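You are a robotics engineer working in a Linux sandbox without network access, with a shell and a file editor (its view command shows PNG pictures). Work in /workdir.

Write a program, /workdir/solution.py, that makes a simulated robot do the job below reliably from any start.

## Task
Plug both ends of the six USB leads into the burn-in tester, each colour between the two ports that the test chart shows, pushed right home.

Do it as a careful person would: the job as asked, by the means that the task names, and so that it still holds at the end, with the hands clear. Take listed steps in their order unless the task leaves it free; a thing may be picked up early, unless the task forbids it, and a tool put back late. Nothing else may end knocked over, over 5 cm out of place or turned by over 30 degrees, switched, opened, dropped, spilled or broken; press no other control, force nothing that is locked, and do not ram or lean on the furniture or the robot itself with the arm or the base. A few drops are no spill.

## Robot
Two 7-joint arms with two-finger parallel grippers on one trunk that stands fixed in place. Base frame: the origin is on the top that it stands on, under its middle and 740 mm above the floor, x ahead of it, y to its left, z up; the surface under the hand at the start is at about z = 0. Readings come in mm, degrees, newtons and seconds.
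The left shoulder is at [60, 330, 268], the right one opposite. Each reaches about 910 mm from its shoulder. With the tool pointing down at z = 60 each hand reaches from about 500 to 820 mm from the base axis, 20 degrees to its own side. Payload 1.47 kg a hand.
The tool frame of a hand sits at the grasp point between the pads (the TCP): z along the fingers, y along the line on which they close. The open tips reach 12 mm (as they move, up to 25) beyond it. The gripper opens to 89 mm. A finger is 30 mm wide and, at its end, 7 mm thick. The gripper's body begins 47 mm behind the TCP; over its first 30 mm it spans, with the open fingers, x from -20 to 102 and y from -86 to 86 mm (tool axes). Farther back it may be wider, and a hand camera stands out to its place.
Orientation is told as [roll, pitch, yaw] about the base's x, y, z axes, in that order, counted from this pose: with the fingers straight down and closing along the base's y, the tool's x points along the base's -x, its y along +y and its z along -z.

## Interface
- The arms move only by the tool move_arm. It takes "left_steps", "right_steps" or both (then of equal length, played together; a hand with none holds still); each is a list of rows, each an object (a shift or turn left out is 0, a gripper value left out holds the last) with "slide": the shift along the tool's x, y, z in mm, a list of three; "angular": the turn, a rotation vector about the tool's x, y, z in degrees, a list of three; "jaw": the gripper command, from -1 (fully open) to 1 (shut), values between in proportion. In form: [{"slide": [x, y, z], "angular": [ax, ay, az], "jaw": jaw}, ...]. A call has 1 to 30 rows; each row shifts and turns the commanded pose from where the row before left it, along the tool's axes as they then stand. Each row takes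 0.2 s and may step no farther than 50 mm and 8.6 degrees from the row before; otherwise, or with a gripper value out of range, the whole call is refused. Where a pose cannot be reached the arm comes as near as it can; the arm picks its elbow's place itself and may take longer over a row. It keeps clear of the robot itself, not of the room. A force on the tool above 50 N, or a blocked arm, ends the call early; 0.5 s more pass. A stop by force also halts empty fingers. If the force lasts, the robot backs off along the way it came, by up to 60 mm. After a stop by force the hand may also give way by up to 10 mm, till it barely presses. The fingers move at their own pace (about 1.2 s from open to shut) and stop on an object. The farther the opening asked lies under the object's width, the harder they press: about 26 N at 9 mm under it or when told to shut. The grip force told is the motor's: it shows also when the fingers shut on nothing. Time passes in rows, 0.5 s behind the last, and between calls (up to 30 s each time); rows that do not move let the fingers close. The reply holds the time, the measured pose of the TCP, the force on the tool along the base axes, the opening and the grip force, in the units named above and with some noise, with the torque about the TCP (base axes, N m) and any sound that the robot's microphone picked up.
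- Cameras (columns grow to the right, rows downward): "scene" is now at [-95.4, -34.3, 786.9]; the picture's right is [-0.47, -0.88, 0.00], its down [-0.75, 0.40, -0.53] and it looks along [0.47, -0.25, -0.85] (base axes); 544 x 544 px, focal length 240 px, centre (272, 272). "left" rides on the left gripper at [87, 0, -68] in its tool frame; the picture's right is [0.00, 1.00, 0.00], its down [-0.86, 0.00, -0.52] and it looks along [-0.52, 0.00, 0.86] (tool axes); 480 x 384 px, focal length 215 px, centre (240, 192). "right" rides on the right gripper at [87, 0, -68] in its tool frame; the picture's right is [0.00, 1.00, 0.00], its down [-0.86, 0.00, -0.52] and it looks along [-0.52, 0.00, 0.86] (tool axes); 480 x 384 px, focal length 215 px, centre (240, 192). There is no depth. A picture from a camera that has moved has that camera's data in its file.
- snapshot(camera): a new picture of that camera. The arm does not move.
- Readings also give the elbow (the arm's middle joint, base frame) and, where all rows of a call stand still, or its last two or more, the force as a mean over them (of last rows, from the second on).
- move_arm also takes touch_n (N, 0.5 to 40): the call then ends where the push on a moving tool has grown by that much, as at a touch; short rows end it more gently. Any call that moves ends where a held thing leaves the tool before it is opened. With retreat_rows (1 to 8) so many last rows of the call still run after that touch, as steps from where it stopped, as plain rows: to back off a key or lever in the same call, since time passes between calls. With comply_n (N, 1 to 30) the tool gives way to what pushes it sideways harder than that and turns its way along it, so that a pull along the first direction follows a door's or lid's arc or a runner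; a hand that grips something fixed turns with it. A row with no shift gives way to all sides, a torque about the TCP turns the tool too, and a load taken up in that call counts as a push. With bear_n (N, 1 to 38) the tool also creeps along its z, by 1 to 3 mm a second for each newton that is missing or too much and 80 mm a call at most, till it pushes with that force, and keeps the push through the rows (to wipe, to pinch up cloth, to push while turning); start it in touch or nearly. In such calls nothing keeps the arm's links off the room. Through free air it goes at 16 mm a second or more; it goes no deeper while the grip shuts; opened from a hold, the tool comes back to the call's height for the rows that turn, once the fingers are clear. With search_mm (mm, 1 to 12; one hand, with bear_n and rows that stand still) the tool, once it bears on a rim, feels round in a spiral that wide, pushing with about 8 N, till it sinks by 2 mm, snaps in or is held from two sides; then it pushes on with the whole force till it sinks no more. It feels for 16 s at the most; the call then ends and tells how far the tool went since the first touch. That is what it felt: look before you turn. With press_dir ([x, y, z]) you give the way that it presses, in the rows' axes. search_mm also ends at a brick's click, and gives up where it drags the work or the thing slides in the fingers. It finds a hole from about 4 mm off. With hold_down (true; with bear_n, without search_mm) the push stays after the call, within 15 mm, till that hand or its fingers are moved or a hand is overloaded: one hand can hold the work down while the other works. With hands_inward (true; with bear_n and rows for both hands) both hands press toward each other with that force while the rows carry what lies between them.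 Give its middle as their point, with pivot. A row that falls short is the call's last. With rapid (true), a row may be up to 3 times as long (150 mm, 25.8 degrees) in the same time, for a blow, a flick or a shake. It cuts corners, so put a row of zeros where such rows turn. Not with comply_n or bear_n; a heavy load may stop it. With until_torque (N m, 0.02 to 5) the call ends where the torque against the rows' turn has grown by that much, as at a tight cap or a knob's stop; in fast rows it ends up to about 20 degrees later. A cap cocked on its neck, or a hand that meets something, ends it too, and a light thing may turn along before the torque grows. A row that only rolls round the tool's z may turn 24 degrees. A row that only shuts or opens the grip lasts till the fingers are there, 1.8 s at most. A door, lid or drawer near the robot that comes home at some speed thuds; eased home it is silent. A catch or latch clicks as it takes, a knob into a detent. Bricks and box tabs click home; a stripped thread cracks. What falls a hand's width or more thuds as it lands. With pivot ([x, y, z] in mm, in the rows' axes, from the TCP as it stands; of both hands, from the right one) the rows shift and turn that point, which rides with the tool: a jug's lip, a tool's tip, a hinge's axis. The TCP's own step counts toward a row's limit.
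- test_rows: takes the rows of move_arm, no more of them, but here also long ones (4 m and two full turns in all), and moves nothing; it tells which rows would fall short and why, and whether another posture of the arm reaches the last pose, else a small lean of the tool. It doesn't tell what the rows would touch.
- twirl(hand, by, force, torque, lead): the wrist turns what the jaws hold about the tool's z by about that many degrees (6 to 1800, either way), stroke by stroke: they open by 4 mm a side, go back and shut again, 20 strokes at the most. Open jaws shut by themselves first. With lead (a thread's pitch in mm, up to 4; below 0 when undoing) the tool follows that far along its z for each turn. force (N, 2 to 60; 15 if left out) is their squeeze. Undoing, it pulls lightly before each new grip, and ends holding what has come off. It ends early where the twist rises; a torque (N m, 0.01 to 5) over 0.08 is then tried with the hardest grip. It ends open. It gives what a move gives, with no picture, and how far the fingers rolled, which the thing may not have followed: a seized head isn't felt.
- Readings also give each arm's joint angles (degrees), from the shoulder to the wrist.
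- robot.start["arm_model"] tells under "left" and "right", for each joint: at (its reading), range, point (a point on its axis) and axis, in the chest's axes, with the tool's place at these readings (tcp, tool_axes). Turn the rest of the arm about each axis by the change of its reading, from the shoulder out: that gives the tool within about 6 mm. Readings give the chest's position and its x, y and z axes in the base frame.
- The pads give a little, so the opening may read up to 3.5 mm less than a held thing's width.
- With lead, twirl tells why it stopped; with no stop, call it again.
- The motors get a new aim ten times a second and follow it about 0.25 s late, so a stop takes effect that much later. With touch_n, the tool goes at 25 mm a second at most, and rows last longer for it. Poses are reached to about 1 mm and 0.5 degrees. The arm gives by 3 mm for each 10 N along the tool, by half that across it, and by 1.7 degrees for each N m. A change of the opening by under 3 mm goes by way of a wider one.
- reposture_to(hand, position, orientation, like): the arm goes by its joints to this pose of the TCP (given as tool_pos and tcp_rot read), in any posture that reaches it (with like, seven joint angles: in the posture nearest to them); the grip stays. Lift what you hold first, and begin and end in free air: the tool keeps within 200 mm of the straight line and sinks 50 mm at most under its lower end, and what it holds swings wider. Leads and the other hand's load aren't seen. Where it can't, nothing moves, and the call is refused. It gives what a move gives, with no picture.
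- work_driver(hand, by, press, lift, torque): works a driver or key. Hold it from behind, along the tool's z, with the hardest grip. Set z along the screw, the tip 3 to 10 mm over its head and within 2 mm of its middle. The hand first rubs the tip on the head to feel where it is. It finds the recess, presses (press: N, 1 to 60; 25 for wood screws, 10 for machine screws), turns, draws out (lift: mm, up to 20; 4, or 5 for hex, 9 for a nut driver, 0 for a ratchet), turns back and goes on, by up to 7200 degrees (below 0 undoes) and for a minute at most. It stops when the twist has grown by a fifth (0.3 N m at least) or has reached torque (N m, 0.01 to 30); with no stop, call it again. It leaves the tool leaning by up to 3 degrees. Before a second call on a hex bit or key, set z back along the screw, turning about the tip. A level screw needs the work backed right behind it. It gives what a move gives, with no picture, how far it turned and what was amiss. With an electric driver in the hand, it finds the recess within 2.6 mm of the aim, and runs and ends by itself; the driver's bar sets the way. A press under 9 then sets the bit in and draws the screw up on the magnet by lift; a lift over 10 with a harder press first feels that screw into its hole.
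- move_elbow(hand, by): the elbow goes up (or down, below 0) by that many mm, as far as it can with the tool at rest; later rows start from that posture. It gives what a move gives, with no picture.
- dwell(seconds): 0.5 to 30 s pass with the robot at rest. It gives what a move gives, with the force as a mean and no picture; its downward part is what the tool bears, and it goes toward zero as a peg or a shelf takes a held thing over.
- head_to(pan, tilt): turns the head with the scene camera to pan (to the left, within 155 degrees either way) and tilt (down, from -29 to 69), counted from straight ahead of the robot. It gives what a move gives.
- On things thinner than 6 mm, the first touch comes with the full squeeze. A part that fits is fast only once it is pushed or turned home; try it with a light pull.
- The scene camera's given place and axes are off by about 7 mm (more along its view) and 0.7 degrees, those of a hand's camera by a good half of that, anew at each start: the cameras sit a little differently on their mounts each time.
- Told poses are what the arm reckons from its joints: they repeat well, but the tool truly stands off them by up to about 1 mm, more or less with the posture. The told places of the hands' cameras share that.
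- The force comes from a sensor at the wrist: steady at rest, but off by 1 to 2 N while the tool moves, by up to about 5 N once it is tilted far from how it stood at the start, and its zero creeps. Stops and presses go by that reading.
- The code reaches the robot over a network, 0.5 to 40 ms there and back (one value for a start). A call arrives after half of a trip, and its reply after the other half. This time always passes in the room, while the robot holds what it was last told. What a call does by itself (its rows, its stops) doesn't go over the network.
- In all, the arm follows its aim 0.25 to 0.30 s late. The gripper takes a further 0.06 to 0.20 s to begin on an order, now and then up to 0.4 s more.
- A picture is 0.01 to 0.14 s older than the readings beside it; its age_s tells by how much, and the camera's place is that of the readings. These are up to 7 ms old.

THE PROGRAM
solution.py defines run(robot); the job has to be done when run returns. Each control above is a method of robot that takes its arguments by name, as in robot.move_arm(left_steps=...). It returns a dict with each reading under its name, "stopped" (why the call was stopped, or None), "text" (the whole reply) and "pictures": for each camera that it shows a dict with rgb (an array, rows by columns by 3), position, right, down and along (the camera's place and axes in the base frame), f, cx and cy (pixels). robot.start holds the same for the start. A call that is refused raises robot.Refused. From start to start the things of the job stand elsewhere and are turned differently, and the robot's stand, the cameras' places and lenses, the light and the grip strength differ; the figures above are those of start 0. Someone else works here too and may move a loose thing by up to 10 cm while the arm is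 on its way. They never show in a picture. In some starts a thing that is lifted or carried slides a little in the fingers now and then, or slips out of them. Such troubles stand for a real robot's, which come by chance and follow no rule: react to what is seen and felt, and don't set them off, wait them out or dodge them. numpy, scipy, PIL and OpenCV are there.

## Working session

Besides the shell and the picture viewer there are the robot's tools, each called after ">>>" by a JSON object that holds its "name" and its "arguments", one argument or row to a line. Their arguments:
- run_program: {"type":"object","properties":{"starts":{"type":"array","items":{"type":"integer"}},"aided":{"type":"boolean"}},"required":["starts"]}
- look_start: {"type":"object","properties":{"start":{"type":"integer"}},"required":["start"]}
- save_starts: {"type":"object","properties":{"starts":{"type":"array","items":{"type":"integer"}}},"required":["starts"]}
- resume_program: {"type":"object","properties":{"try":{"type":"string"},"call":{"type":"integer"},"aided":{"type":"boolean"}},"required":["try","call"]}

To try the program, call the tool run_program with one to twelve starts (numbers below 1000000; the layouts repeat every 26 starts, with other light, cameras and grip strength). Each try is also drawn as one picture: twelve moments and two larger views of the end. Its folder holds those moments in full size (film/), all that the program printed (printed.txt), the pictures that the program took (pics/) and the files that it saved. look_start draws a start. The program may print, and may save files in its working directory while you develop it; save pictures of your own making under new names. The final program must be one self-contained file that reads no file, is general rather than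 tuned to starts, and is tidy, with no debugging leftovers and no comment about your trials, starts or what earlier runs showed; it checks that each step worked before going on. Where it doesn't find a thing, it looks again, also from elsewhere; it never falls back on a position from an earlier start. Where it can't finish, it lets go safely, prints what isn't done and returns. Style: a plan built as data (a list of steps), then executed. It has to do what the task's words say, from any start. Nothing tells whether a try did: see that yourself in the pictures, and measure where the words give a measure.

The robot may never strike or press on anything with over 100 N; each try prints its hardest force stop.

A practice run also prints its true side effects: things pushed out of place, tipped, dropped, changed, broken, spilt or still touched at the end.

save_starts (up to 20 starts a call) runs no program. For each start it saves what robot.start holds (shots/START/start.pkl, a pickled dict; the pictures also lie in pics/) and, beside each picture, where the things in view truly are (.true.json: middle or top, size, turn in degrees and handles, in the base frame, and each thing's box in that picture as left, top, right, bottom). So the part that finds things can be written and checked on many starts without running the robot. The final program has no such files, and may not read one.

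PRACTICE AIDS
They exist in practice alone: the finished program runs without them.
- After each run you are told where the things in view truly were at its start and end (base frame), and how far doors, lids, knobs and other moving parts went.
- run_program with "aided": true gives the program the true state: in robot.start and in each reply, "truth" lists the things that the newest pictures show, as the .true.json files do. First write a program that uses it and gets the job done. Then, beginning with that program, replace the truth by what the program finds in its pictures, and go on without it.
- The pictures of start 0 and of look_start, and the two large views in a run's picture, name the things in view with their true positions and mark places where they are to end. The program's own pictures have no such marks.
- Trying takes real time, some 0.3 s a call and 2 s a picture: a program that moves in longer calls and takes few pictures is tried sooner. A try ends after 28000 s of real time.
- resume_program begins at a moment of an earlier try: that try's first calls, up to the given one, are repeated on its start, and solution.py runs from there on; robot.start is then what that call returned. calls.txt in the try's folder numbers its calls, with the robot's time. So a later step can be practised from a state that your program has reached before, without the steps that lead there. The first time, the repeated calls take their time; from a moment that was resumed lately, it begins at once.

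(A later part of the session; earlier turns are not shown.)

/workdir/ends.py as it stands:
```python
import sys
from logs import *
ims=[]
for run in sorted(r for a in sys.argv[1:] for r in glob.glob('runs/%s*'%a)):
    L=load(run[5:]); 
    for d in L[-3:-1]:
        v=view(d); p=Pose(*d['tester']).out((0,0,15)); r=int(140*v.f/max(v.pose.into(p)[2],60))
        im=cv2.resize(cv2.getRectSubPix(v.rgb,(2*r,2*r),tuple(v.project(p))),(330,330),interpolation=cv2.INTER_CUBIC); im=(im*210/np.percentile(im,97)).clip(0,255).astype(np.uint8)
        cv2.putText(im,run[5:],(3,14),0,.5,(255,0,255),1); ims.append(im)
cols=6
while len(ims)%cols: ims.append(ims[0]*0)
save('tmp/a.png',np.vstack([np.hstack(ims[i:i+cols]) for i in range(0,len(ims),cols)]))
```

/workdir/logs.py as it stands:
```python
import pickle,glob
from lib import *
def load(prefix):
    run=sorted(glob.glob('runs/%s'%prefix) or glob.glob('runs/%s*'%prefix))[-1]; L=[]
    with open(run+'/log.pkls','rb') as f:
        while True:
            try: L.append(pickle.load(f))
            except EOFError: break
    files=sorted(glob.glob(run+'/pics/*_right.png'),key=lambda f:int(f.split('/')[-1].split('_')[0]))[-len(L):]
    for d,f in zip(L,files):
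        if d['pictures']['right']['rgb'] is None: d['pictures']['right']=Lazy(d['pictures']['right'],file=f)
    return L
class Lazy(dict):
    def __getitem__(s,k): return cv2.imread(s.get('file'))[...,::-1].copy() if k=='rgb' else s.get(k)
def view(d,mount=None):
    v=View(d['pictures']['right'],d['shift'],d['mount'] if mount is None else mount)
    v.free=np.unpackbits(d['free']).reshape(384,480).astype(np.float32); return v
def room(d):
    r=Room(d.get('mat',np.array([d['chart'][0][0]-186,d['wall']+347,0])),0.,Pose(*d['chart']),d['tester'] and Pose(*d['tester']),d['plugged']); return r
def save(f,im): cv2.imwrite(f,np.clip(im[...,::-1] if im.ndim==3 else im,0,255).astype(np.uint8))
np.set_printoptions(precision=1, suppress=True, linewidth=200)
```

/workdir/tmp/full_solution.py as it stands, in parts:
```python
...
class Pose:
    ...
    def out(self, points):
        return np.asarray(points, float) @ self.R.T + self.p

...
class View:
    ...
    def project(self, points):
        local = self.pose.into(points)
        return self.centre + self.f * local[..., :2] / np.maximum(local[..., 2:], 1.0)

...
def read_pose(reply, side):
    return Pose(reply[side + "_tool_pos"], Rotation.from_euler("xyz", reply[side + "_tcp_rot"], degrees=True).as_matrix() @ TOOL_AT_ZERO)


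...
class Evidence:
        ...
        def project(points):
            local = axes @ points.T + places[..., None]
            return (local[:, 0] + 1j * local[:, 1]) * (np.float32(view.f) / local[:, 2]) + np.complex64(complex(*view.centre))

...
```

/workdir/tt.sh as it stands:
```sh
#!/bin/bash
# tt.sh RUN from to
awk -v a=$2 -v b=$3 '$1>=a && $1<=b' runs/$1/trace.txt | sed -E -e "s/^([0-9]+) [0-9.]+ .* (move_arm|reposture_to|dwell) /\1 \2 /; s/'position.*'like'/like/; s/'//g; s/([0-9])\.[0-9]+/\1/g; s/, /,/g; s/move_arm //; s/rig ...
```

View /workdir/tmp/a.png

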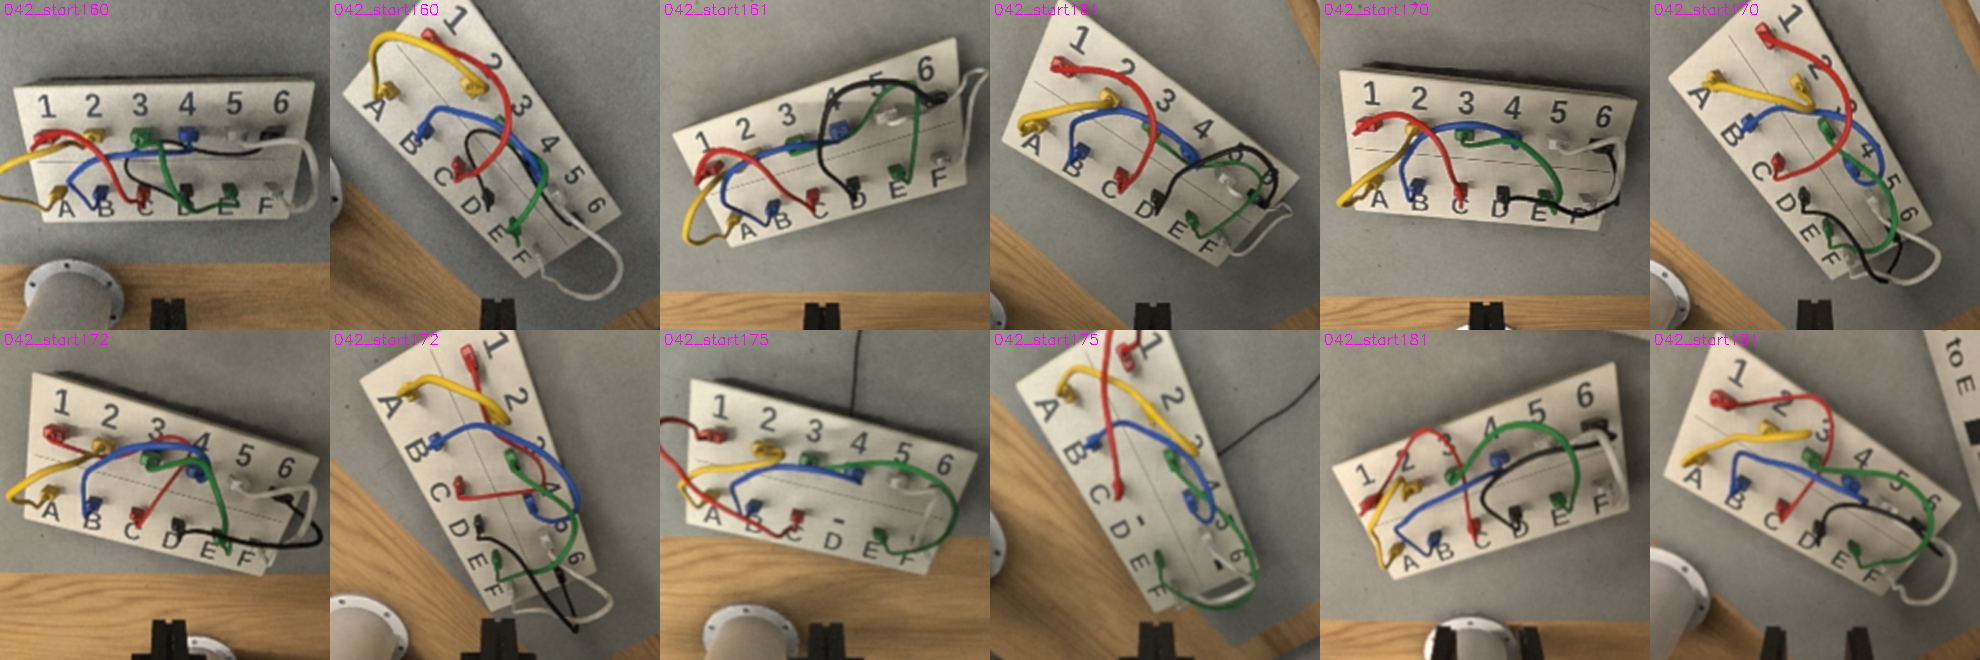

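```bash
cd /workdir; cat src/p8a_tester.py src/p2_kin.py
```

```text
# ---------------------------------------------------------------- moving the tester
# It is too wide for a gripper, so the two shut hands squeeze its ends between them. To get it off a lead, the trailing
# hand raises its end a little while the other end slides. Pairs of values are for the left hand and the right one.

END_RISE = 15.0


def raised_ends(bench, goal):
    start = bench.room.tester
    on_leads = any(lead.gap_to(start.part_way(goal, part)) < 5 for lead in bench.leads.values() for part in (0, 0.5, 1))
    return (start.into(goal.p)[0] * np.array([1, -1]) > 10) & on_leads


def end_grips(tester, ends, slants, gap):
    """The hands' poses beside the tester. A hand that raises an end stays below the top even if it slips."""
    *tilts, lean = slants
    depths = np.where(ends, END_RISE + 4, (34, 36 + lean / 4))
    halves = TESTER_SIZE[0] / 2 + gap + 5 * (np.array(tilts) < 17)    # upright, a finger touches with its thicker part
    left = tester @ Pose((-halves[0], 0, -depths[0]), turn(Y, -tilts[0]) @ hand_axes(90)) @ Pose((0, -6, -FINGER_REACH))
    right = tester @ Pose((halves[1], 0, -depths[1]), turn(Y, tilts[1]) @ hand_axes(90, lean)) @ Pose((0, 6, -FINGER_REACH))
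    return left @ LeftHand.GRIP.inverse(), right


def slide_ways(bench, goal):
    """The approaches for taking the tester to a pose; the detail is the hands' slants."""
    left, before, ends = bench.left, bench.room, raised_ends(bench, goal)
    for right_tilt, left_tilt, lean in product((20, 4), (20, 27, 42, 4), (-15, 0, -30)):
        slants = left_tilt, right_tilt, lean
        lefts, rights = zip(*(end_grips(tester, ends, slants, 14) for tester in (before.tester, goal)))
        bent = min(np.degrees(left.posture(pose)[3]) for pose in lefts) > 62
        if bent and before.takes_hand(lefts[0] @ left.GRIP, 0) and replace(before, tester=goal).takes_hand(lefts[1] @ left.GRIP, 0):
            yield Approach(rights[0].shifted(220 * Z), [
                ([rights[0]], before),
                ([rights[0]], replace(before, other_arm=left.shape(*left.way_down(lefts[0])))),
                ([rights[1]], replace(before, tester=None)),
                ([rights[1]], replace(before, tester=goal, other_arm=left.shape(*left.way_down(lefts[1])))),
                ([rights[1].shifted(220 * Z)], replace(before, tester=goal))], slants)


class Squeeze:
    """Both hands at the tester's ends."""

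    GIVE = np.array([0.75, 0.2])    # mm for each newton that a hand lifts

    def __init__(self, bench):
        self.arm, self.left, self.along = bench.arm, bench.left, bench.room.tester.R[:, 0]
        self.start, self.unloaded = self.places, np.array([self.left.force, self.arm.force])

    @property
    def places(self):
        return np.array([self.arm.reply[side + "_tool_pos"] for side in ("left", "right")])

    @property
    def moved(self):
        return self.places - self.start

    @property
    def forces(self):
        return np.array([self.left.force, self.arm.force]) - self.unloaded

    def _move(self, rows, **options):
        steps = {side + "_steps": [{"slide": (row[i] @ read_pose(self.arm.reply, side).R).tolist()} for row in rows]
                 for i, side in enumerate(("left", "right"))}
        return self.arm.note(self.arm.robot.move_arm(**steps, **options))

    def _bear(self, rows, newtons):
        stopped = self._move(rows, bear_n=newtons, hands_inward=True)
        NOTE(' ', (self.moved @ self.along).round(), self.moved[:, 2].round(), -self.forces[:, 2].round(), (self.forces @ self.along).round(), '%.1f' % self.left.aim.gap(self.left.pose)[1], PEEK(self.arm), (stopped or '')[:60])
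        if stopped:
            raise FellShort(f"the hands were stopped ({stopped})")

    def lift_to(self, heights, loads):
        """The shifts after which the hands stand so high and carry so much."""
        return np.outer(heights - self.moved[:, 2] + self.GIVE * (loads + self.forces[:, 2]), Z)

    def take_hold(self, newtons):
        self._bear([np.outer((newtons / 40, 0), Z)] * 12, newtons)    # the left hand sags as it pushes
        self.start = self.places - self.moved.mean(0) * (1, 1, 0)

    def slide(self, shift, ends, newtons):
        """Goes in short strokes, setting the hands' heights right in each. A hand can raise its end only once it pushes."""
        heights, loads = END_RISE * ends, np.where(ends, 11, 4)
        self._bear([np.tile(2.5 * unit(shift), (2, 1))] * 2 + [self.lift_to(heights, loads) / 12 + 0.3 * unit(shift)] * 12, newtons + 2)
        for _ in range(6 + int(norm(shift) / 20)):
            rest = (shift - self.moved) * (1, 1, 0)
            closed = (rest[1] - rest[0]) @ self.along
            rest += np.outer((0.5, -0.5), closed * self.along)
            if closed > 8:
                raise Trouble("the hands lost the tester")
            if norm(rest.mean(0)) < 4:
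                break
            self._bear([(rest * min(1, 26 / norm(rest).max()) + self.lift_to(heights, loads)) / 8] * 8, newtons)
        self._bear([self.lift_to(0.25 * heights, 2) / 10] * 10, newtons)

    def let_go(self):
        """Draws the hands apart till neither bears on anything."""
        push = np.abs(self.forces @ self.along).mean()
        self._move([push / 4 * np.array([-0.5 * self.along - 0.2 * Z, 0.3 * self.along])] * 4)
        for _ in range(4):
            pressing = np.abs(self.forces @ self.along).max() > 3
            self._move([np.outer((-3, 3), self.along)] * 2)
            if not pressing:
                break
        self.arm.aim, self.left.aim = self.arm.pose, self.left.pose


def slide_tester(bench, goal, ends, slants):
    """With the hands beside the tester: takes it to the goal and lets go. Where an arm is overtaxed, it squeezes less."""
    for newtons in (22, 20, 18, 16):
        start, grips = bench.room.tester, end_grips(bench.room.tester, ends, slants, 5)
        bench.left.move_with_right(grips[0], [grips[1]] * 3, 5)
        squeeze = Squeeze(bench)
        try:
            squeeze.take_hold(newtons)
            return squeeze.slide((goal.p - start.p) * (1, 1, 0), ends, newtons)
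        except FellShort:
            continue
        finally:
            bench.room.tester = start.shifted(squeeze.moved.mean(0) * (1, 1, 0))
            squeeze.let_go()


def move_tester(bench, goal):
    """Takes the tester to a pose that is turned as its present one, and measures where it came to stand."""
    arm, left, start, ends = bench.arm, bench.left, bench.room.tester, raised_ends(bench, goal)
    arm.grip(0)
    slants = arm.enter(slide_ways(bench, goal))
    beside = end_grips(start, ends, slants, 14)
    arm.move(beside[1].shifted(45 * Z))
    if arm.move(beside[1], mm=5, touch=6):
        raise Trouble("the hand met something beside the tester")
    bench.stirred = set(bench.loose)
    NOTE('slide', (goal.p - start.p).round(), ends, slants)
    try:
        left.come_down(beside[0])
        slide_tester(bench, goal, ends, slants)
    finally:
        left.park()
    arm.shift(220 * Z)
    bench.check_tester()
    NOTE('slid', goal.into(bench.room.tester.p), round(goal.gap(bench.room.tester)[1]))


def put_tester_back(bench):
    for _ in range(3):
        if bench.home.gap(bench.room.tester)[0] < 25:
            return
        move_tester(bench, Pose(bench.home.p, bench.room.tester.R))
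    raise Trouble("the tester is not back in its place")


# ---------------------------------------------------------------- the arm's shape and the room

# Balls that cover the arm: link, the joint they are measured from, offset with all joints at zero, radius.
ARM_BALLS = (
    (1, 1, (0, -10, 0), 52), (1, 1, (0, 35, 0), 52), (2, 1, (0, 85, 0), 52), (2, 1, (0, 85, 70), 48),
    (2, 1, (0, 55, 140), 52), (2, 1, (0, 0, 180), 52), (3, 1, (15, 0, 240), 50), (3, 3, (0, 15, 0), 50),
    (3, 3, (0, -35, 0), 50), (4, 3, (0, -88, 0), 48), (4, 3, (-35, -88, 60), 45), (4, 3, (-70, -70, 120), 52),
    (4, 3, (-77, -10, 140), 52), (5, 3, (-77, 0, 200), 46), (5, 5, (0, -35, -75), 50), (5, 5, (0, -55, 0), 42),
    (6, 5, (0, 5, 0), 45), (6, 5, (-76, 0, -20), 44), (6, 5, (-76, 0, 40), 42), (6, 5, (-76, 0, 90), 42))
SHOULDER_BALLS, WRIST_BALLS = slice(0, 7), slice(14, None)
FINGER_BALLS, FINGER_BALL_RADIUS = 12, 8


def hand_balls(opening):
    """Rows of centre (tool frame), radius and wanted margin of balls that cover the hand; the fingers come last."""
    half = opening / 2
    balls = [(0, 0, -112, 40, 4), (60, 0, -100, 12, 4)]
    for s in (-1, 1):
        balls += [(0, s * 20, -68, 23, 4), (0, s * (38 + 0.7 * half), -57, 19, 4), (0, s * (36 + 0.7 * half), -82, 20, 4),
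                  (87, s * 8, -62, 17, 5), (87, s * 8, -76, 17, 5), (6, s * (half + 13), -32, 13, 2), (-6, s * (half + 13), -32, 13, 2)]
    for s in (-1, 1):
        for t in (-1, 1):
            balls += [(t * 12, s * (half + 3.5), 22.5, 4, 1), (t * 9, s * (half + 7), 4, 8, 1), (t * 9, s * (half + 7), -13, 8, 1)]
    return np.array(balls, float)


# Space left to the workplace on the left, from the mat's middle: near and far x, least y, height.
NEIGHBOURS = ((-48, 162, 311, 30), (-36, 160, 318, 58), (40, 160, 318, 88), (-140, 400, 328, 30), (-140, 400, 400, 85))


@dataclass
class Room:
    """What the arm has to keep clear of, as far as it has been seen."""
    mat: np.ndarray          # middle of the work mat
    floor: float = 0.0       # nothing goes lower
    chart: Pose = None       # x along its foot, y up its face
    tester: Pose = None      # middle of its top, x along the rows, y toward the numbers
    plugged: list = field(default_factory=list)    # places of the filled ports on the tester
    other_arm: tuple = None  # centres and radii of its balls, while it is near
    shy: bool = False        # in passing, the hand also keeps clear of the leads

    @property
    def wall_y(self):
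        return self.mat[1] - 347

    def distance(self, points):
        """From points to the nearest thing that stands on the bench or beside it."""
        x, y, _ = np.moveaxis(points, -1, 0)
        found = [y - self.wall_y, min(self.mat[1] + 500, 270) - y]
        found += [box_distance(points - self.mat, (near, right, -50), (far, 900, top)) for near, far, right, top in NEIGHBOURS]
        if self.chart is not None:
            local = self.chart.into(points)
            found.append(box_distance(local, (-CHART_SIZE[0] / 2, -99, -130), (CHART_SIZE[0] / 2, CHART_SIZE[1] + 5, 0)))
            found.append(box_distance(local, (-900, -99, -130), (self.chart.p[1] - self.mat[1] - 357, CHART_SIZE[1] + 5, 15)))
            found.append(self.chart.p[0] + 215 - x)
        if self.tester is not None:
            local = self.tester.into(points)
            found.append(box_distance(local, TESTER_SIZE * (-0.5, -0.5, -2), TESTER_SIZE * (0.5, 0.5, 0)))
            found += [box_distance(local, (u - 8, v - 4, -9), (u + 8, v + 4, 27)) for u, v in self.plugged]
            if self.shy and self.plugged:
                columns = [u for u, _ in self.plugged]
                found.append(box_distance(local, (min(columns) - 25, -50, -9), (max(columns) + 25, 50, 135)))
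        return np.minimum.reduce(found)

    def takes_hand(self, pose, opening):
        """Whether the hand by itself has room at a pose."""
        balls = hand_balls(opening)
        return (self.distance(pose.out(balls[:, :3])) >= balls[:, 3] + balls[:, 4]).all()


class Kinematics:
    """An arm's model. Postures are rows of seven angles in radians."""

    def __init__(self, start, side):
        model, chest = start["arm_model"][side], np.array(start["chest position"])
        self.limits = np.radians(model["range"]).T
        self._set(np.array(model["point"]) + chest, unit(model["axis"]), np.array(model["tcp"]) + chest,
                  Rotation.from_matrix(np.array(model["tool_axes"]).T).as_matrix())
        p, R, points, axes, _ = self.forward(-np.radians([model["at"]]))
        self._set(points[0], axes[0], p[0], R[0])
        self.base, self.mirror = self.points[0] * (1, 1, 0), np.array([1, 1 if side == "right" else -1, 1])
        self.random = np.random.default_rng(0)

    def _set(self, points, axes, tcp, tool_axes):
        self.points, self.axes, self.tcp, self.tool_axes = points, axes, tcp, tool_axes
        self.skews = [np.cross(np.eye(3), a) for a in axes]

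    def forward(self, q):
        """The tool's place and axes, the joints' points and axes, and each link's motion."""
        R, t = np.tile(np.eye(3), (len(q), 1, 1)), np.zeros((len(q), 3))
        sin, versin = np.sin(q)[..., None, None], 1 - np.cos(q)[..., None, None]
        points, axes, links = [], [], []
        for i, K in enumerate(self.skews):
            points.append(R @ self.points[i] + t)
            axes.append(R @ self.axes[i])
            R = R @ (np.eye(3) + sin[:, i] * K + versin[:, i] * (K @ K))
            t = points[-1] - R @ self.points[i]
            links.append((R, t))
        return R @ self.tcp + t, R @ self.tool_axes, np.stack(points, 1), np.stack(axes, 1), links

    def pose(self, q):
        p, R = self.forward(q[None])[:2]
        return Pose(p[0], R[0])

    def solve(self, q, pose, rounds):
        """Moves postures to a pose by the least joint motion, as the arm does; also gives how far each stays off."""
        for k in range(rounds + 1):
            p, R, points, axes, _ = self.forward(q)
            error = np.hstack([(pose.p - p) / 300, rotvec(pose.R @ R.transpose(0, 2, 1))])
            if k == rounds:
                return q, norm(error) * 300
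            Jt = np.concatenate([np.cross(axes, p[:, None] - points) / 300, axes], 2)
            step = (Jt @ np.linalg.solve(Jt.transpose(0, 2, 1) @ Jt + 2e-4 * np.eye(6), error[..., None]))[..., 0]
            q = np.clip(q + step / np.maximum(1, norm(step) / 0.7)[:, None], *self.limits)

    def solve_from(self, shapes, pose):
        """Like `solve`, from rough postures whose first and last joints are yet to be turned toward the pose."""
        q = shapes.copy()
        start, goal = (self.forward(q)[0] - self.base).T, (pose.p - self.base).T
        q[:, 0] = (np.arctan2(goal[1], goal[0]) - np.arctan2(start[1], start[0])) * self.mirror[1]
        _, R, _, axes, _ = self.forward(q)
        q[:, 6] = (rotvec(pose.R @ R.transpose(0, 2, 1)) * axes[:, 6]).sum(1)
        return self.solve(q, pose, 14)

    def postures(self, pose, near, count):
        """Different postures that reach a pose, elbow up."""
        seeds = self.random.uniform(np.radians([-100, -60, -100, 60, -170, -70, -170]),
                                    np.radians([100, 60, 100, 170, 170, 120, 170]), (count, 7))
        seeds[0] = near
        seeds[1:8] = near + self.random.normal(0, 0.4, (7, 7))
        q, miss = self.solve(np.clip(seeds, *self.limits), pose, 22)
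        q = q[(miss < 0.5) & (np.abs(q[:, :3]) < np.radians([115, 85, 115])).all(1) & (self.slack(q) > 4)]
        return q[np.unique(np.round(q / 0.12), axis=0, return_index=True)[1]]

    def reaches(self, poses, room, opening, count=16):
        """For each of many poses, a quick estimate of the most room that a posture has there."""
        best = np.full(len(poses), -99.0)
        index = np.repeat([i for i, pose in enumerate(poses) if room.takes_hand(pose, opening)], count).astype(int)
        if len(index):
            targets = Pose([poses[i].p for i in index], [poses[i].R for i in index])
            q = np.radians([(0, 10, bend, 140, roll, 30 if abs(roll) < 90 else -30, 0) for bend in (-45, -10, 10, 45) for roll in (-140, -30, 30, 140)])
            q, miss = self.solve_from(np.tile(q, (len(index) // count, 1)), targets)
            np.maximum.at(best, index, np.where(miss < 0.5, np.minimum(self.clearance(q, room, opening), self.slack(q) - 6), -99))
        return best

    def balls(self, q, opening):
        """The centres, for each posture, and the radii of the balls that cover arm and hand."""
        p, R, _, _, links = self.forward(q)
        hand = hand_balls(opening)
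        arm = [links[link - 1][0] @ (self.points[joint] + self.mirror * offset) + links[link - 1][1] for link, joint, offset, _ in ARM_BALLS]
        centres = np.concatenate([np.stack(arm, 1), hand[:, :3] @ R.transpose(0, 2, 1) + p[:, None]], 1)
        return centres, np.r_[[ball[3] for ball in ARM_BALLS], hand[:, 3]]

    def clearance(self, q, room, opening):
        """How much room each posture has left beyond the wanted margins (below 0: too little)."""
        centres, radii = self.balls(q, opening)
        padded = radii + np.r_[[0] * 4, [14] * (len(ARM_BALLS) - 7), [6] * 3, hand_balls(opening)[:, 4]]
        outer, outer_radii = centres[:, WRIST_BALLS], radii[WRIST_BALLS]
        column = np.dstack([outer[..., :2] - self.base[:2], np.maximum(outer[..., 2] - self.points[0][2], 0)])
        among = norm(outer[:, :, None] - centres[:, None, SHOULDER_BALLS]) - radii[SHOULDER_BALLS]
        above = centres[..., 2] - room.floor - padded
        found = [room.distance(centres) - padded,
                 above - 25 if room.shy else above[:, :-FINGER_BALLS],
                 norm(column) - outer_radii - 64,
                 among.min(2) - outer_radii - 32,
                 box_distance(centres, (-110, -25, 0), (-25, 25, 900)) - padded - 10,
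                 box_distance(centres, (-60, -45, 0), (45, 45, 130)) - padded - 5]
        if room.other_arm is not None:
            between = cdist(centres.reshape(-1, 3), room.other_arm[0]).reshape(*centres.shape[:2], -1) - room.other_arm[1] - padded[:, None]
            between[:, :14] -= np.repeat((14, 20, 4), (4, 6, 4))[:, None]
            between[:, -FINGER_BALLS:] += 20 * (room.other_arm[1] <= FINGER_BALL_RADIUS)
            found.append(between.min(2) - (8 if room.shy else 0))
        return np.minimum.reduce([d.min(1) for d in found])

    def swivel(self, q):
        """How far the elbow stands out to the side."""
        points = self.forward(q)[2] - self.base
        return np.abs((points[:, 3] * unit(np.cross(points[:, 5], Z))).sum(1))

    def slack(self, q):
        """Degrees to the nearest joint limit."""
        return np.degrees(np.minimum(q - self.limits[0], self.limits[1] - q).min(-1))

    def follow(self, q, start, legs, opening):
        """Plays a way from each of some postures. Gives the last postures and a grade: below 0 it fails.

        A leg of the way is a list of poses and the room as it will be by then.
        """
        q, grade = q.copy(), np.full(len(q), 30.0)
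        for waypoints, room in legs:
            alive = np.flatnonzero(grade >= 0)
            if not len(alive):
                break
            trail, marks = [q[alive]], [grade[alive]]
            for start in subdivide(start, waypoints, 30, 8):
                reached, miss = self.solve(trail[-1], start, 2)
                marks += [30 - 15 * miss, 38 - np.degrees(np.abs(reached - trail[-1]).max(1)), self.slack(reached) - 4]
                trail.append(reached)
            clear = self.clearance(np.concatenate(trail[1:]), room, opening).reshape(-1, len(alive)).min(0)
            q[alive], grade[alive] = trail[-1], np.minimum.reduce([*marks, np.minimum(3 * clear, 8 + clear)])
        return q, grade

    def route(self, start, goal, room, opening, detour=False):
        """Postures that lead from one posture to another through free air, the tool staying high; or None."""
        ends = np.array([start, goal])
        places, axes = self.forward(ends)[:2]
        margins, flattest = self.clearance(ends, room, opening) - 1, max(-0.2, axes[:, 2, 2].max() + 0.1)
        lowest, highest = places[:, 2].min() - 40, max(545, places[:, 2].max() + 5)

        def free(a, b):
            line = np.linspace(a, b, 2 + int(np.abs(b - a).max() / 0.06))
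            p, R = self.forward(line)[:2]
            wanted = np.minimum(25, (margins + 40 * cdist(line, ends, "chebyshev")).min(1))
            return (not (detour and a is start and b is goal) and lowest < p[:, 2].min() and p[:, 2].max() < highest
                    and R[:, 2, 2].max() < flattest and (self.clearance(line, room, opening) >= wanted).all())

        if free(start, goal):
            return [goal]
        trees = [[[start]], [[goal]]]
        for k in range(500):
            grown, other = trees[k % 2], trees[1 - k % 2]
            aim = start + self.random.random() * (goal - start) + self.random.normal(0, 0.25 + k / 400, 7)
            aim = np.clip(aim, self.limits[0] + 0.1, self.limits[1] - 0.1)
            branch = min(grown, key=lambda path: norm(path[-1] - aim))
            aim = branch[-1] + (aim - branch[-1]) * min(1, self.random.uniform(0.3, 2) / norm(aim - branch[-1]))
            if not free(branch[-1], aim):
                continue
            grown.append(branch + [aim])
            facing = min(other, key=lambda path: norm(path[-1] - aim))
            if free(aim, facing[-1]):
                path = grown[-1] + facing[::-1]
                path, short = path[::-1] if k % 2 else path, []
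                while len(path) > 1:
                    path = path[next(i for i in range(len(path) - 1, 0, -1) if i == 1 or free(path[0], path[i])):]
                    short.append(path[0])
                return short
        return None
```

```bash
cd /workdir && ./tt.sh 042_start160 915 950 210 | grep -v RP; ./tt.sh 042_start171 660 668 210; grep -n -A12 "^slide" runs/042_start160/notes.txt | tail -42 | cut -c1-130
```

```text
915 {L1} -> [327,-433,281] [0,-20,-161] q [50,-38,-47,127,-29,102,-5] F [0,-0,1] w 12 L [305,-422,236] [-4,-5,-1] 24 [77,57,-8,86,2,-52,-139]   
916 {L14} -> [327,-433,281] [0,-20,-161] q [50,-38,-47,127,-29,102,-5] F [0,0,1] w 12 L [183,-75,511] [-4,-5,-1] 24 [74,-44,4,159,13,-26,-100]   
918 {R15} -> [299,-512,119] [-0,14,-178] q [20,-73,-70,163,-66,65,3] F [-0,0,0] w 12   
919 {R6} -> [308,-512,96] [-0,14,-178] q [23,-70,-76,163,-72,61,5] F [-0,0,0] w 12   
921 {R5,touch_n: 4} -> [308,-513,93] [0,14,-178] q [23,-70,-77,163,-73,61,5] F [0,-0,0] w 12  stopped in row 4 (right hand): the force on the tool changed by as much as was asked; the commanded pose now lies on
922 {R3,bear_n: 12,search_mm: 5} -> [307,-511,87] [0,15,-179] q [22,-70,-78,164,-75,58,6] F [-0,0,7] w 12 snap stopped in row 3 (right hand): it sank and bears again,or is held from two sides; the commanded pos
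923 {R3,bear_n: 18} -> [308,-512,86] [0,16,-179] q [22,-70,-79,164,-76,57,6] F [-3,1,14] w 12   
924 {R2} -> [308,-512,86] [0,16,-179] q [22,-69,-79,164,-76,57,6] F [1,0,8] w 12   
925 {R2} -> [308,-512,86] [0,15,-179] q [22,-69,-79,164,-76,57,6] F [1,-1,4] w 12   
926 {R2} -> [308,-512,86] [0,15,-179] q [22,-69,-79,164,-76,57,6] F [2,0,1] w 12   
927 {R1} -> [308,-511,85] [0,15,-179] q [22,-69,-79,164,-75,58,6] F [0,0,0] w 21   
928 {R12} -> [291,-512,269] [0,15,-179] q [22,-74,-43,149,-42,82,0] F [-0,0,0] w 21   
929 {R1} -> [291,-512,269] [0,15,-179] q [22,-74,-43,149,-42,82,0] F [-0,0,0] w 0   
930 {R2} -> [303,-521,279] [0,15,-179] q [24,-71,-44,145,-42,82,-1] F [-0,0,0] w 0   
933 {R6} -> [354,-677,261] [-4,-15,-177] q [-41,7,-4,102,-8,85,-46] F [0,0,0] w 0   
934 {R5} -> [355,-677,85] [-4,-15,-177] q [-41,18,-5,117,-8,58,-43] F [0,0,1] w 0   
935 {R9,touch_n: 6} -> [354,-677,41] [-4,-15,-177] q [-44,23,-3,118,-9,52,-41] F [0,0,1] w 0   
936 {L1} -> [354,-677,41] [-4,-15,-177] q [-44,23,-3,118,-9,52,-41] F [0,0,1] w 0 L [471,429,510] [2,-2,2] 0 [-14,-44,3,160,7,-26,-94]   
938 {L30} -> [354,-677,41] [-4,-15,-177] q [-44,23,-3,118,-9,52,-41] F [0,0,1] w 0 L [226,-73,395] [-2,-2,-0] 0 [46,-27,12,123,22,61,15]   
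939 {L21} -> [354,-677,41] [-4,-15,-177] q [-44,23,-3,118,-9,52,-41] F [0,0,1] w 0 L [342,-379,99] [-2,-1,-0] 0 [53,53,20,72,-7,33,68]   
940 {L8} -> [354,-677,41] [-4,-15,-177] q [-44,23,-3,118,-9,52,-41] F [0,0,1] w 0 L [341,-379,35] [-2,-2,-0] 0 [54,60,19,71,-8,27,68]   
941 {L4,R4} -> [355,-668,41] [-4,-15,-177] q [-43,22,-2,120,-9,52,-41] F [0,-1,3] w 0 L [341,-387,34] [-2,-2,-0] 0 [55,61,19,68,-8,28,68]   
942 {L12,R12,bear_n: 22,hands_inward: 1} -> [353,-664,42] [-2,-14,-178] q [-42,21,-3,122,-10,50,-39] F [4,-21,-5] w 0 L [343,-392,37] [-7,21,2] 0 [56,63,18,63,-8,32,68] pop  
943 {L14,R14,bear_n: 24,hands_inward: 1} -> [346,-660,42] [-2,-14,-179] q [-42,20,-3,124,-10,49,-38] F [4,-29,-4] w 0 L [342,-388,37] [-0,19,-3] 0 [56,62,18,65,-8,32,69]   
944 {L8,R8,bear_n: 22,hands_inward: 1} -> [330,-642,42] [-2,-14,-179] q [-42,16,-3,130,-11,47,-38] F [5,-27,-2] w 0 L [324,-371,38] [1,16,-3] 0 [55,56,17,76,-8,26,70]   
945 {L8,R8,bear_n: 22,hands_inward: 1} -> [311,-627,42] [-2,-14,-178] q [-42,12,-4,135,-11,45,-38] F [5,-26,-2] w 0 L [304,-355,38] [2,17,-2] 0 [56,52,17,84,-8,22,72]   
946 {L8,R8,bear_n: 22,hands_inward: 1} -> [293,-611,43] [-2,-14,-178] q [-42,8,-4,140,-12,44,-38] F [6,-27,-1] w 0 L [284,-339,39] [3,16,-1] 0 [56,48,17,91,-8,19,74]   
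947 {L8,R8,bear_n: 22,hands_inward: 1} -> [274,-595,43] [-2,-14,-178] q [-42,5,-4,145,-13,42,-37] F [6,-27,-1] w 0 L [264,-324,39] [2,16,-1] 0 [57,44,16,98,-8,15,75]   
948 {L8,R8,bear_n: 22,hands_inward: 1} -> [255,-580,43] [-2,-14,-178] q [-43,1,-5,150,-14,41,-37] F [7,-26,-1] w 0 L [243,-308,39] [3,16,-1] 0 [58,41,16,104,-7,12,77]   
949 {L10,R10,bear_n: 22,hands_inward: 1} -> [255,-580,43] [-2,-14,-178] q [-43,1,-5,150,-14,41,-37] F [5,-24,4] w 0 L [243,-308,39] [2,20,2] 0 [58,41,16,104,-7,12,77]   
950 {L4,R4} -> [253,-580,41] [-3,-14,-178] q [-43,1,-5,150,-13,42,-38] F [5,-11,6] w 0 L [235,-308,40] [-2,-2,-0] 0 [58,40,17,106,-7,10,76]   
660 {L8,R8,bear_n: 22,hands_inward: 1} -> [296,-484,43] [-5,-12,-172] q [-29,-4,-2,156,-5,41,-34] F [-0,-3,-1] w 0 L [249,-215,59] [-0,-0,0] 0 [50,28,20,117,-16,24,87]  stopped in row 8 (left hand): the arm was
661 {L4,R4} -> [296,-485,43] [-5,-12,-172] q [-29,-4,-2,156,-6,42,-34] F [0,-2,-1] w 0 L [248,-213,56] [0,-0,0] 0 [50,28,20,117,-16,23,87]   
662 {L2,R2} -> [296,-490,43] [-4,-12,-172] q [-29,-4,-3,155,-6,41,-34] F [0,0,-1] w 0 L [247,-208,57] [0,-0,0] 0 [50,27,20,119,-15,22,87]   
663 {L2,R2} -> [297,-496,43] [-4,-12,-172] q [-30,-3,-3,154,-6,41,-35] F [0,0,-1] w 0 L [246,-201,57] [0,-0,-0] 0 [49,26,21,120,-15,22,87]   
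664 {L2,R2} -> [298,-502,43] [-4,-12,-172] q [-30,-2,-4,154,-7,42,-35] F [0,0,-2] w 0 L [245,-196,57] [-0,-0,0] 0 [49,25,21,121,-15,21,87]   
665 {L2,R2} -> [299,-507,43] [-4,-12,-172] q [-30,-2,-4,153,-7,42,-36] F [0,0,-1] w 0 L [244,-189,57] [0,-0,0] 0 [48,24,21,123,-15,21,86]   
666 {L7,R7} -> [294,-488,40] [-5,-12,-172] q [-29,-3,-3,155,-6,41,-34] F [1,-7,2] w 0 L [251,-211,50] [0,-0,0] 0 [51,27,18,122,-17,13,88]   
667 {L12,R12,bear_n: 20,hands_inward: 1} -> [294,-483,41] [-3,-12,-172] q [-28,-5,-2,157,-8,40,-32] F [-1,-26,0] w 0 L [252,-213,51] [-2,14,-0] 0 [51,28,18,120,-17,16,88] pop  
668 {L14,R14,bear_n: 22,hands_inward: 1} -> [293,-485,40] [-3,-12,-171] q [-29,-4,-2,156,-8,40,-32] F [1,-19,-1] w 0 L [254,-217,63] [-3,26,-7] 0 [51,27,19,118,-16,21,87]   
1:slide [59. 60.  0.] [False  True] (20, 20, -15)
2-  [ 3. -3.] [0. 1.] [-2.  5.] [-22.  21.] 1.6  
3-  [-4. -6.] [-2. 16.] [3. 7.] [-22.  26.] 2.4  
4-  [-23. -24.] [-1. 16.] [6. 8.] [-21.  24.] 2.4  
5-  [-41. -43.] [-1. 16.] [5. 8.] [-21.  25.] 2.4  
6-  [-57. -59.] [-0. 15.] [5. 7.] [-20.  25.] 2.2  
7-  [-58. -58.] [0. 3.] [2. 7.] [-19.  26.] 1.9  
8-slid [ 1.2 -1.  -0.4] 1
9-black lying 0.68 0.4 [0.7 0.8 2. ] t90 [0. 0. 1.]
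10-refused it found no way there; nothing moved [  29.   39. -109.  120. -142.  -78.   89.] [  27.    4.  -77.  104. -105.  -57.  
11-refused it found no way there; nothing moved [ 15.  -8. -56. 113. -86. -21.  16.] [  5. -20. -38. 122. -64.  14.  -5.] [ 581. -
12-black hang 0.59 [-2.2 -0.3 -0.6] t1 [-2.  9.  5.] 25
13-black take 0 30
--
55:slide [  47. -150.   -1.] [ True False] (27, 4, -15)
56-  [ 2. -7.] [-2.  3.] [ 0. -1.] [-23.  19.] 1.6  
57-  [3. 3.] [10. -1.] [12.  5.] [-27.  22.] 3.4  
58-  [28. 27.] [18.  1.] [10. -0.] [-28.  15.] 3.2  
59-  [53. 52.] [17.  2.] [9. 1.] [-29.  17.] 3.2  
60-  [78. 77.] [18.  2.] [ 8. -2.] [-30.  16.] 3.1  
61-  [104. 102.] [19.  2.] [ 7. -5.] [-32.  15.] 3.2  
62-  [129. 128.] [19.  2.] [ 7. -5.] [-33.  16.] 3.2  
63-  [150. 149.] [7. 2.] [-0. -0.] [-0. -3.] 4.0  stopped in row 8 (left hand): the arm was blocked (hand on s
64-  [ 5. -4.] [0. 1.] [-4.  8.] [-25.  18.] 1.3  
65-  [5. 5.] [1. 1.] [6. 6.] [-29.  17.] 3.6  
66-  [4. 3.] [8. 1.] [-10.   6.] [-6.  2.] 4.2  stopped in row 8 (left hand): the arm was blocked (hand on s
67-  [ 4. -7.] [0. 1.] [-4.  5.] [-24.  12.] 1.0  
--
78:slide [-99.  83.   2.] [False False] (27, 4, -15)
79-  [ 5. -4.] [2. 0.] [-3.  9.] [-23.  20.] 1.2  
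80-  [-4. -4.] [0. 0.] [2. 8.] [-21.  28.] 1.6  
81-  [-21. -22.] [1. 1.] [3. 6.] [-19.  26.] 1.6  
82-  [-38. -38.] [2. 1.] [1. 6.] [-19.  26.] 1.4  
83-  [-54. -54.] [2. 1.] [1. 5.] [-19.  27.] 1.5  
84-  [-70. -70.] [2. 1.] [0. 5.] [-19.  27.] 1.3  
85-  [-86. -86.] [3. 1.] [1. 5.] [-18.  26.] 1.5  
86-  [-86. -86.] [2. 1.] [-3. -1.] [-22.  24.] 1.3  
87-slid [-0.8  5.1 -2.2] 1
88-empty []
```

```bash
cd /workdir && export OMP_NUM_THREADS=1 && python - <<'E'
from logs import *
L=load('042_start171'); d=L[190]; v=view(d); T=read_pose(d['reply'],'right')
im=np.clip((v.rgb/255)**0.5*300,0,255).astype(np.uint8); s=5; x0,y0=110,205
im=cv2.resize(im[y0:365,x0:380],None,fx=s,fy=s,interpolation=cv2.INTER_CUBIC)
P=lambda p:tuple(((v.project(T.out(p))+.5-(x0,y0))*s).astype(int).tolist())
for x,col,sg in((15,(255,0,0),1),(0,(0,255,0),-1)):
  for z in range(20,-61,-10):
    cv2.line(im,P((x,0,z)),P((x,sg*50,z)),col,1); cv2.putText(im,str(z),P((x,sg*52,z)),0,.4,col,1)
  for y in range(0,51,10): cv2.line(im,P((x,sg*y,20)),P((x,sg*y,-60)),col,1)
save('tmp/a.png',im)
E
```

```text
(no output)
```

View /workdir/tmp/a.png

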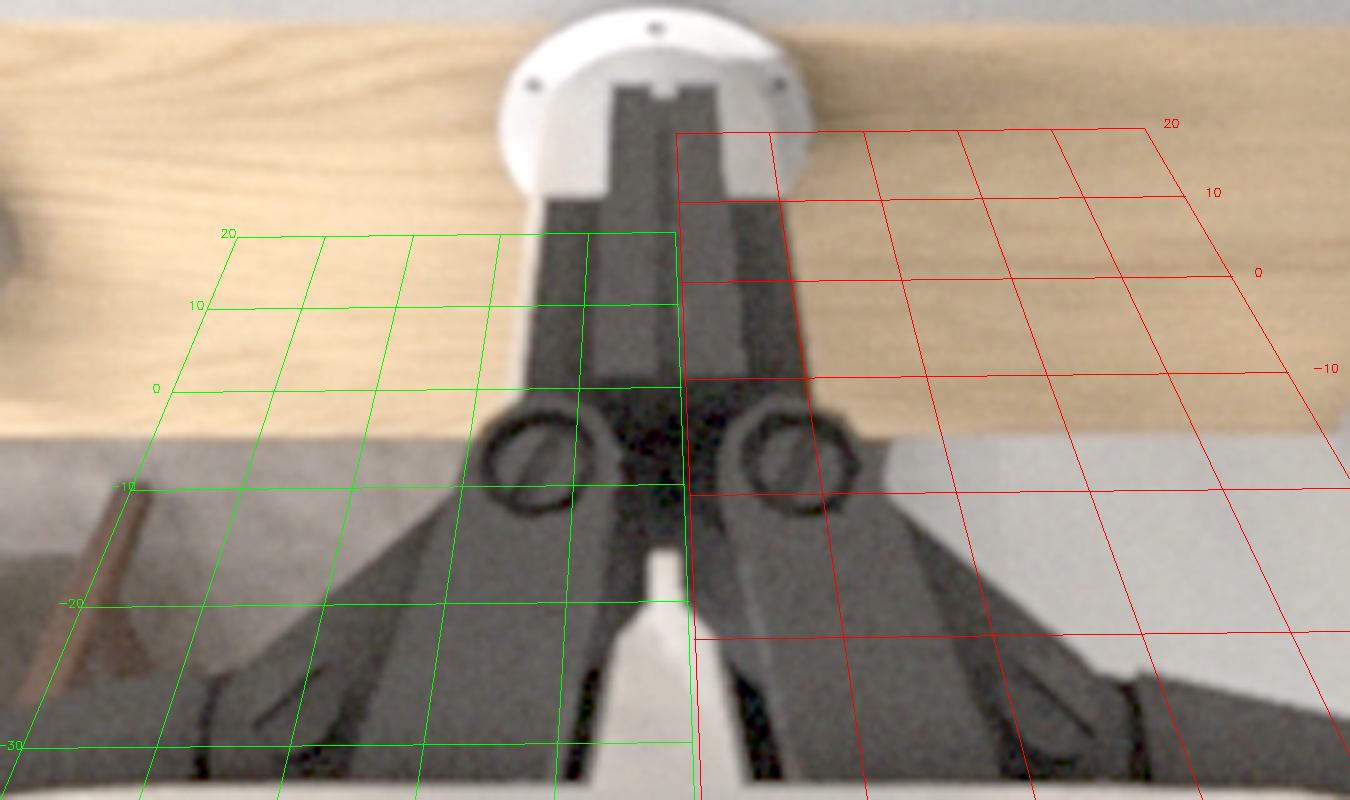

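```bash
cd /workdir && export OMP_NUM_THREADS=1 && grep white runs/042_start170/notes.txt; grep "white lead: push the slim" runs/042_start170/trace.txt | cut -d' ' -f1 | sed -n '1p;$p' | xargs sh -c './tt.sh 042_start170 $0 $1 200'; cat > t_track.py <<'E'
import sys
from logs import *
L=load(sys.argv[1]); last=None; tol=float(sys.argv[3]) if len(sys.argv)>3 else .5
for k,d in enumerate(L):
    for t in d['truth'] or []:
        if sys.argv[2] in t['name']:
            c=np.r_[t['centre'],t.get('yaw') or 0,t.get('tilt') or 0]
            if last is None or np.abs(c-last).max()>tol: print(k,d['tag'],c,'T',d['tester'] and d['tester'][0]); last=c
E
python t_track.py 042_start170 'white slim'; cat runs/042_start175/printed.txt | uniq -c -w 50 | cut -c1-150; python t_track.py 042_start175 'tester' 2.5
```

```text
white lying 0.52 0.32 [-1.4  0.3 -1.1] t90 [-0. -0.  1.]
white hang 0.37 [ 1.4 -0.4  2. ] t2 [-6. -7.  4.] 16
white take 0 30
white held [ 0.8 -0.2  2.2] t0
white wide 1.1 11.5 ['snap'] [0.3 0.6]
white again 10.5 11.2 [-5.1  0.5 21.2]
white held [-0.7 -0.2  1.5] t0
white slim 2.2 9.4 ['snap'] [-0.3 -2.5]
117 {R6} -> [304,-418,98] [0,5,170] q [9,-41,-37,171,-34,43,13] F [0,-0,0] w 12   
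119 {R6,touch_n: 4} -> [305,-418,91] [0,5,170] q [9,-39,-38,171,-34,41,13] F [-0,0,0] w 12  stopped in row 6 (right hand): the force on the tool changed by as much as was asked; the commanded pose now
120 {R3,bear_n: 12,search_mm: 5} -> [306,-418,84] [-0,5,170] q [9,-37,-39,172,-34,38,12] F [-1,0,7] w 12 snap stopped in row 3 (right hand): it sank and bears again,or is held from two sides; the comm
121 {R3,bear_n: 18} -> [306,-419,84] [-0,5,170] q [10,-36,-39,172,-34,38,12] F [-7,2,16] w 12   
122 {R2} -> [306,-418,84] [-0,5,170] q [9,-37,-39,172,-34,38,12] F [-1,-0,5] w 12   
123 {R2} -> [306,-418,84] [-0,5,170] q [9,-37,-39,172,-34,38,12] F [0,-0,3] w 12   
124 {R1} -> [305,-418,83] [-0,5,170] q [9,-37,-39,172,-35,38,12] F [-0,-0,0] w 21   
125 {R12} -> [293,-416,268] [-0,5,170] q [11,-57,-22,151,-19,79,10] F [-0,-0,0] w 21   
0 find the tester 18 [ 257. -126.    4.  -88.   90.] T None
17 white lead: take the hanging wide plug 145 [ 357. -386.  442.  -68.   36.] T [ 349.9 -330.2   53.2]
20 white lead: push the wide plug home 159 [ 317. -380.  253.  -70.   35.] T [ 349.9 -330.2   53.2]
21 white lead: push the slim plug home 197 [ 309. -419.   73. -100.    0.] T [ 349.9 -330.2   53.2]
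22 yellow lead: pick it up 213 [ 311. -419.   59. -100.    1.] T [ 349.9 -330.2   53.2]
28 yellow lead: push the wide plug home 278 [ 311. -419.   59. -100.    0.] T [ 349.9 -330.2   53.2]
29 yellow lead: push the slim plug home 319 [ 285. -412.   59. -106.    0.] T [ 349.9 -330.2   53.2]
30 green lead: pick it up 338 [ 304. -420.   59. -100.    1.] T [ 332.8 -328.    53. ]
37 green lead: push the slim plug home 443 [ 288. -416.   59. -101.    1.] T [ 342.7 -330.8   52.8]
38 green lead: push the slim plug home 466 [ 309. -398.   61. -106.   17.] T [ 342.7 -330.8   52.8]
39 green lead: push the slim plug home 479 [ 319. -395.   61. -108.   12.] T [ 359.8 -311.    53.1]
40 green lead: push the slim plug home 490 [ 331. -391.   62. -104.    7.] T [ 372.6 -311.9   53.2]
41 blue lead: bring the slim plug within reach 549 [ 338. -392.   61. -102.    7.] T [ 380.2 -306.1   53.3]
60 blue lead: push the slim plug home 750 [ 335. -394.   61.  -97.    6.] T [ 383.7 -304.7   53.3]
61 black lead: get the tester out of the way 830 [ 311. -338.   62.  -94.    6.] T [ 337.3 -245.2   52.8]
77 black lead: push the slim plug home 1020 [ 311. -337.   62.  -94.    5.] T [ 344.5 -244.8   52.7]
78 red lead: get the tester out of the way 1114 [ 295. -501.   60.  -94.    2.] T [ 328.5 -408.6   52.7]
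95 put the tester back 1365 [ 317. -424.   60.  -93.    2.] T [ 350.1 -329.8   51.6]
      2 green lead: pick it up: the arm has no room for it 139
      1 yellow lead: push the wide plug home: the wide plug does not go in 269
      1 white lead: pick it up: the arm fell short of its way 414
      2 black lead: get the tester out of the way: there is no place for the tester 534
      1 red lead: push the wide plug home: the wide plug does not go in 715
      1 red lead: get the tester out of the way: the lead is not to be seen 791
      7 black lead: get the tester out of the way: there is no place for the tester 962
      1 Not done: the black lead is not plugged in at both ends.
5 measure the tester 45 [ 362. -408.   26.  -92.    0.] T [ 362.8 -406.7   50. ]
23 green lead: pick it up 226 [ 373. -412.   26.  -91.    0.] T [ 363.  -407.7   50.5]
52 yellow lead: push the wide plug home 462 [ 330. -427.   26.  -99.    0.] T [ 373.2 -411.8   50.5]
56 yellow lead: push the wide plug home 511 [ 285. -433.   26. -104.    0.] T [ 285.6 -432.7   50. ]
63 white lead: get the tester out of the way 603 [ 291. -442.   26. -102.    0.] T [ 284.1 -435.6   50.1]
73 white lead: pick it up 731 [ 318. -455.   26. -102.    0.] T [ 318.3 -454.5   50.3]
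120 red lead: pick it up 1134 [ 331. -526.   26. -103.    0.] T [ 331.3 -525.4   49.8]
```

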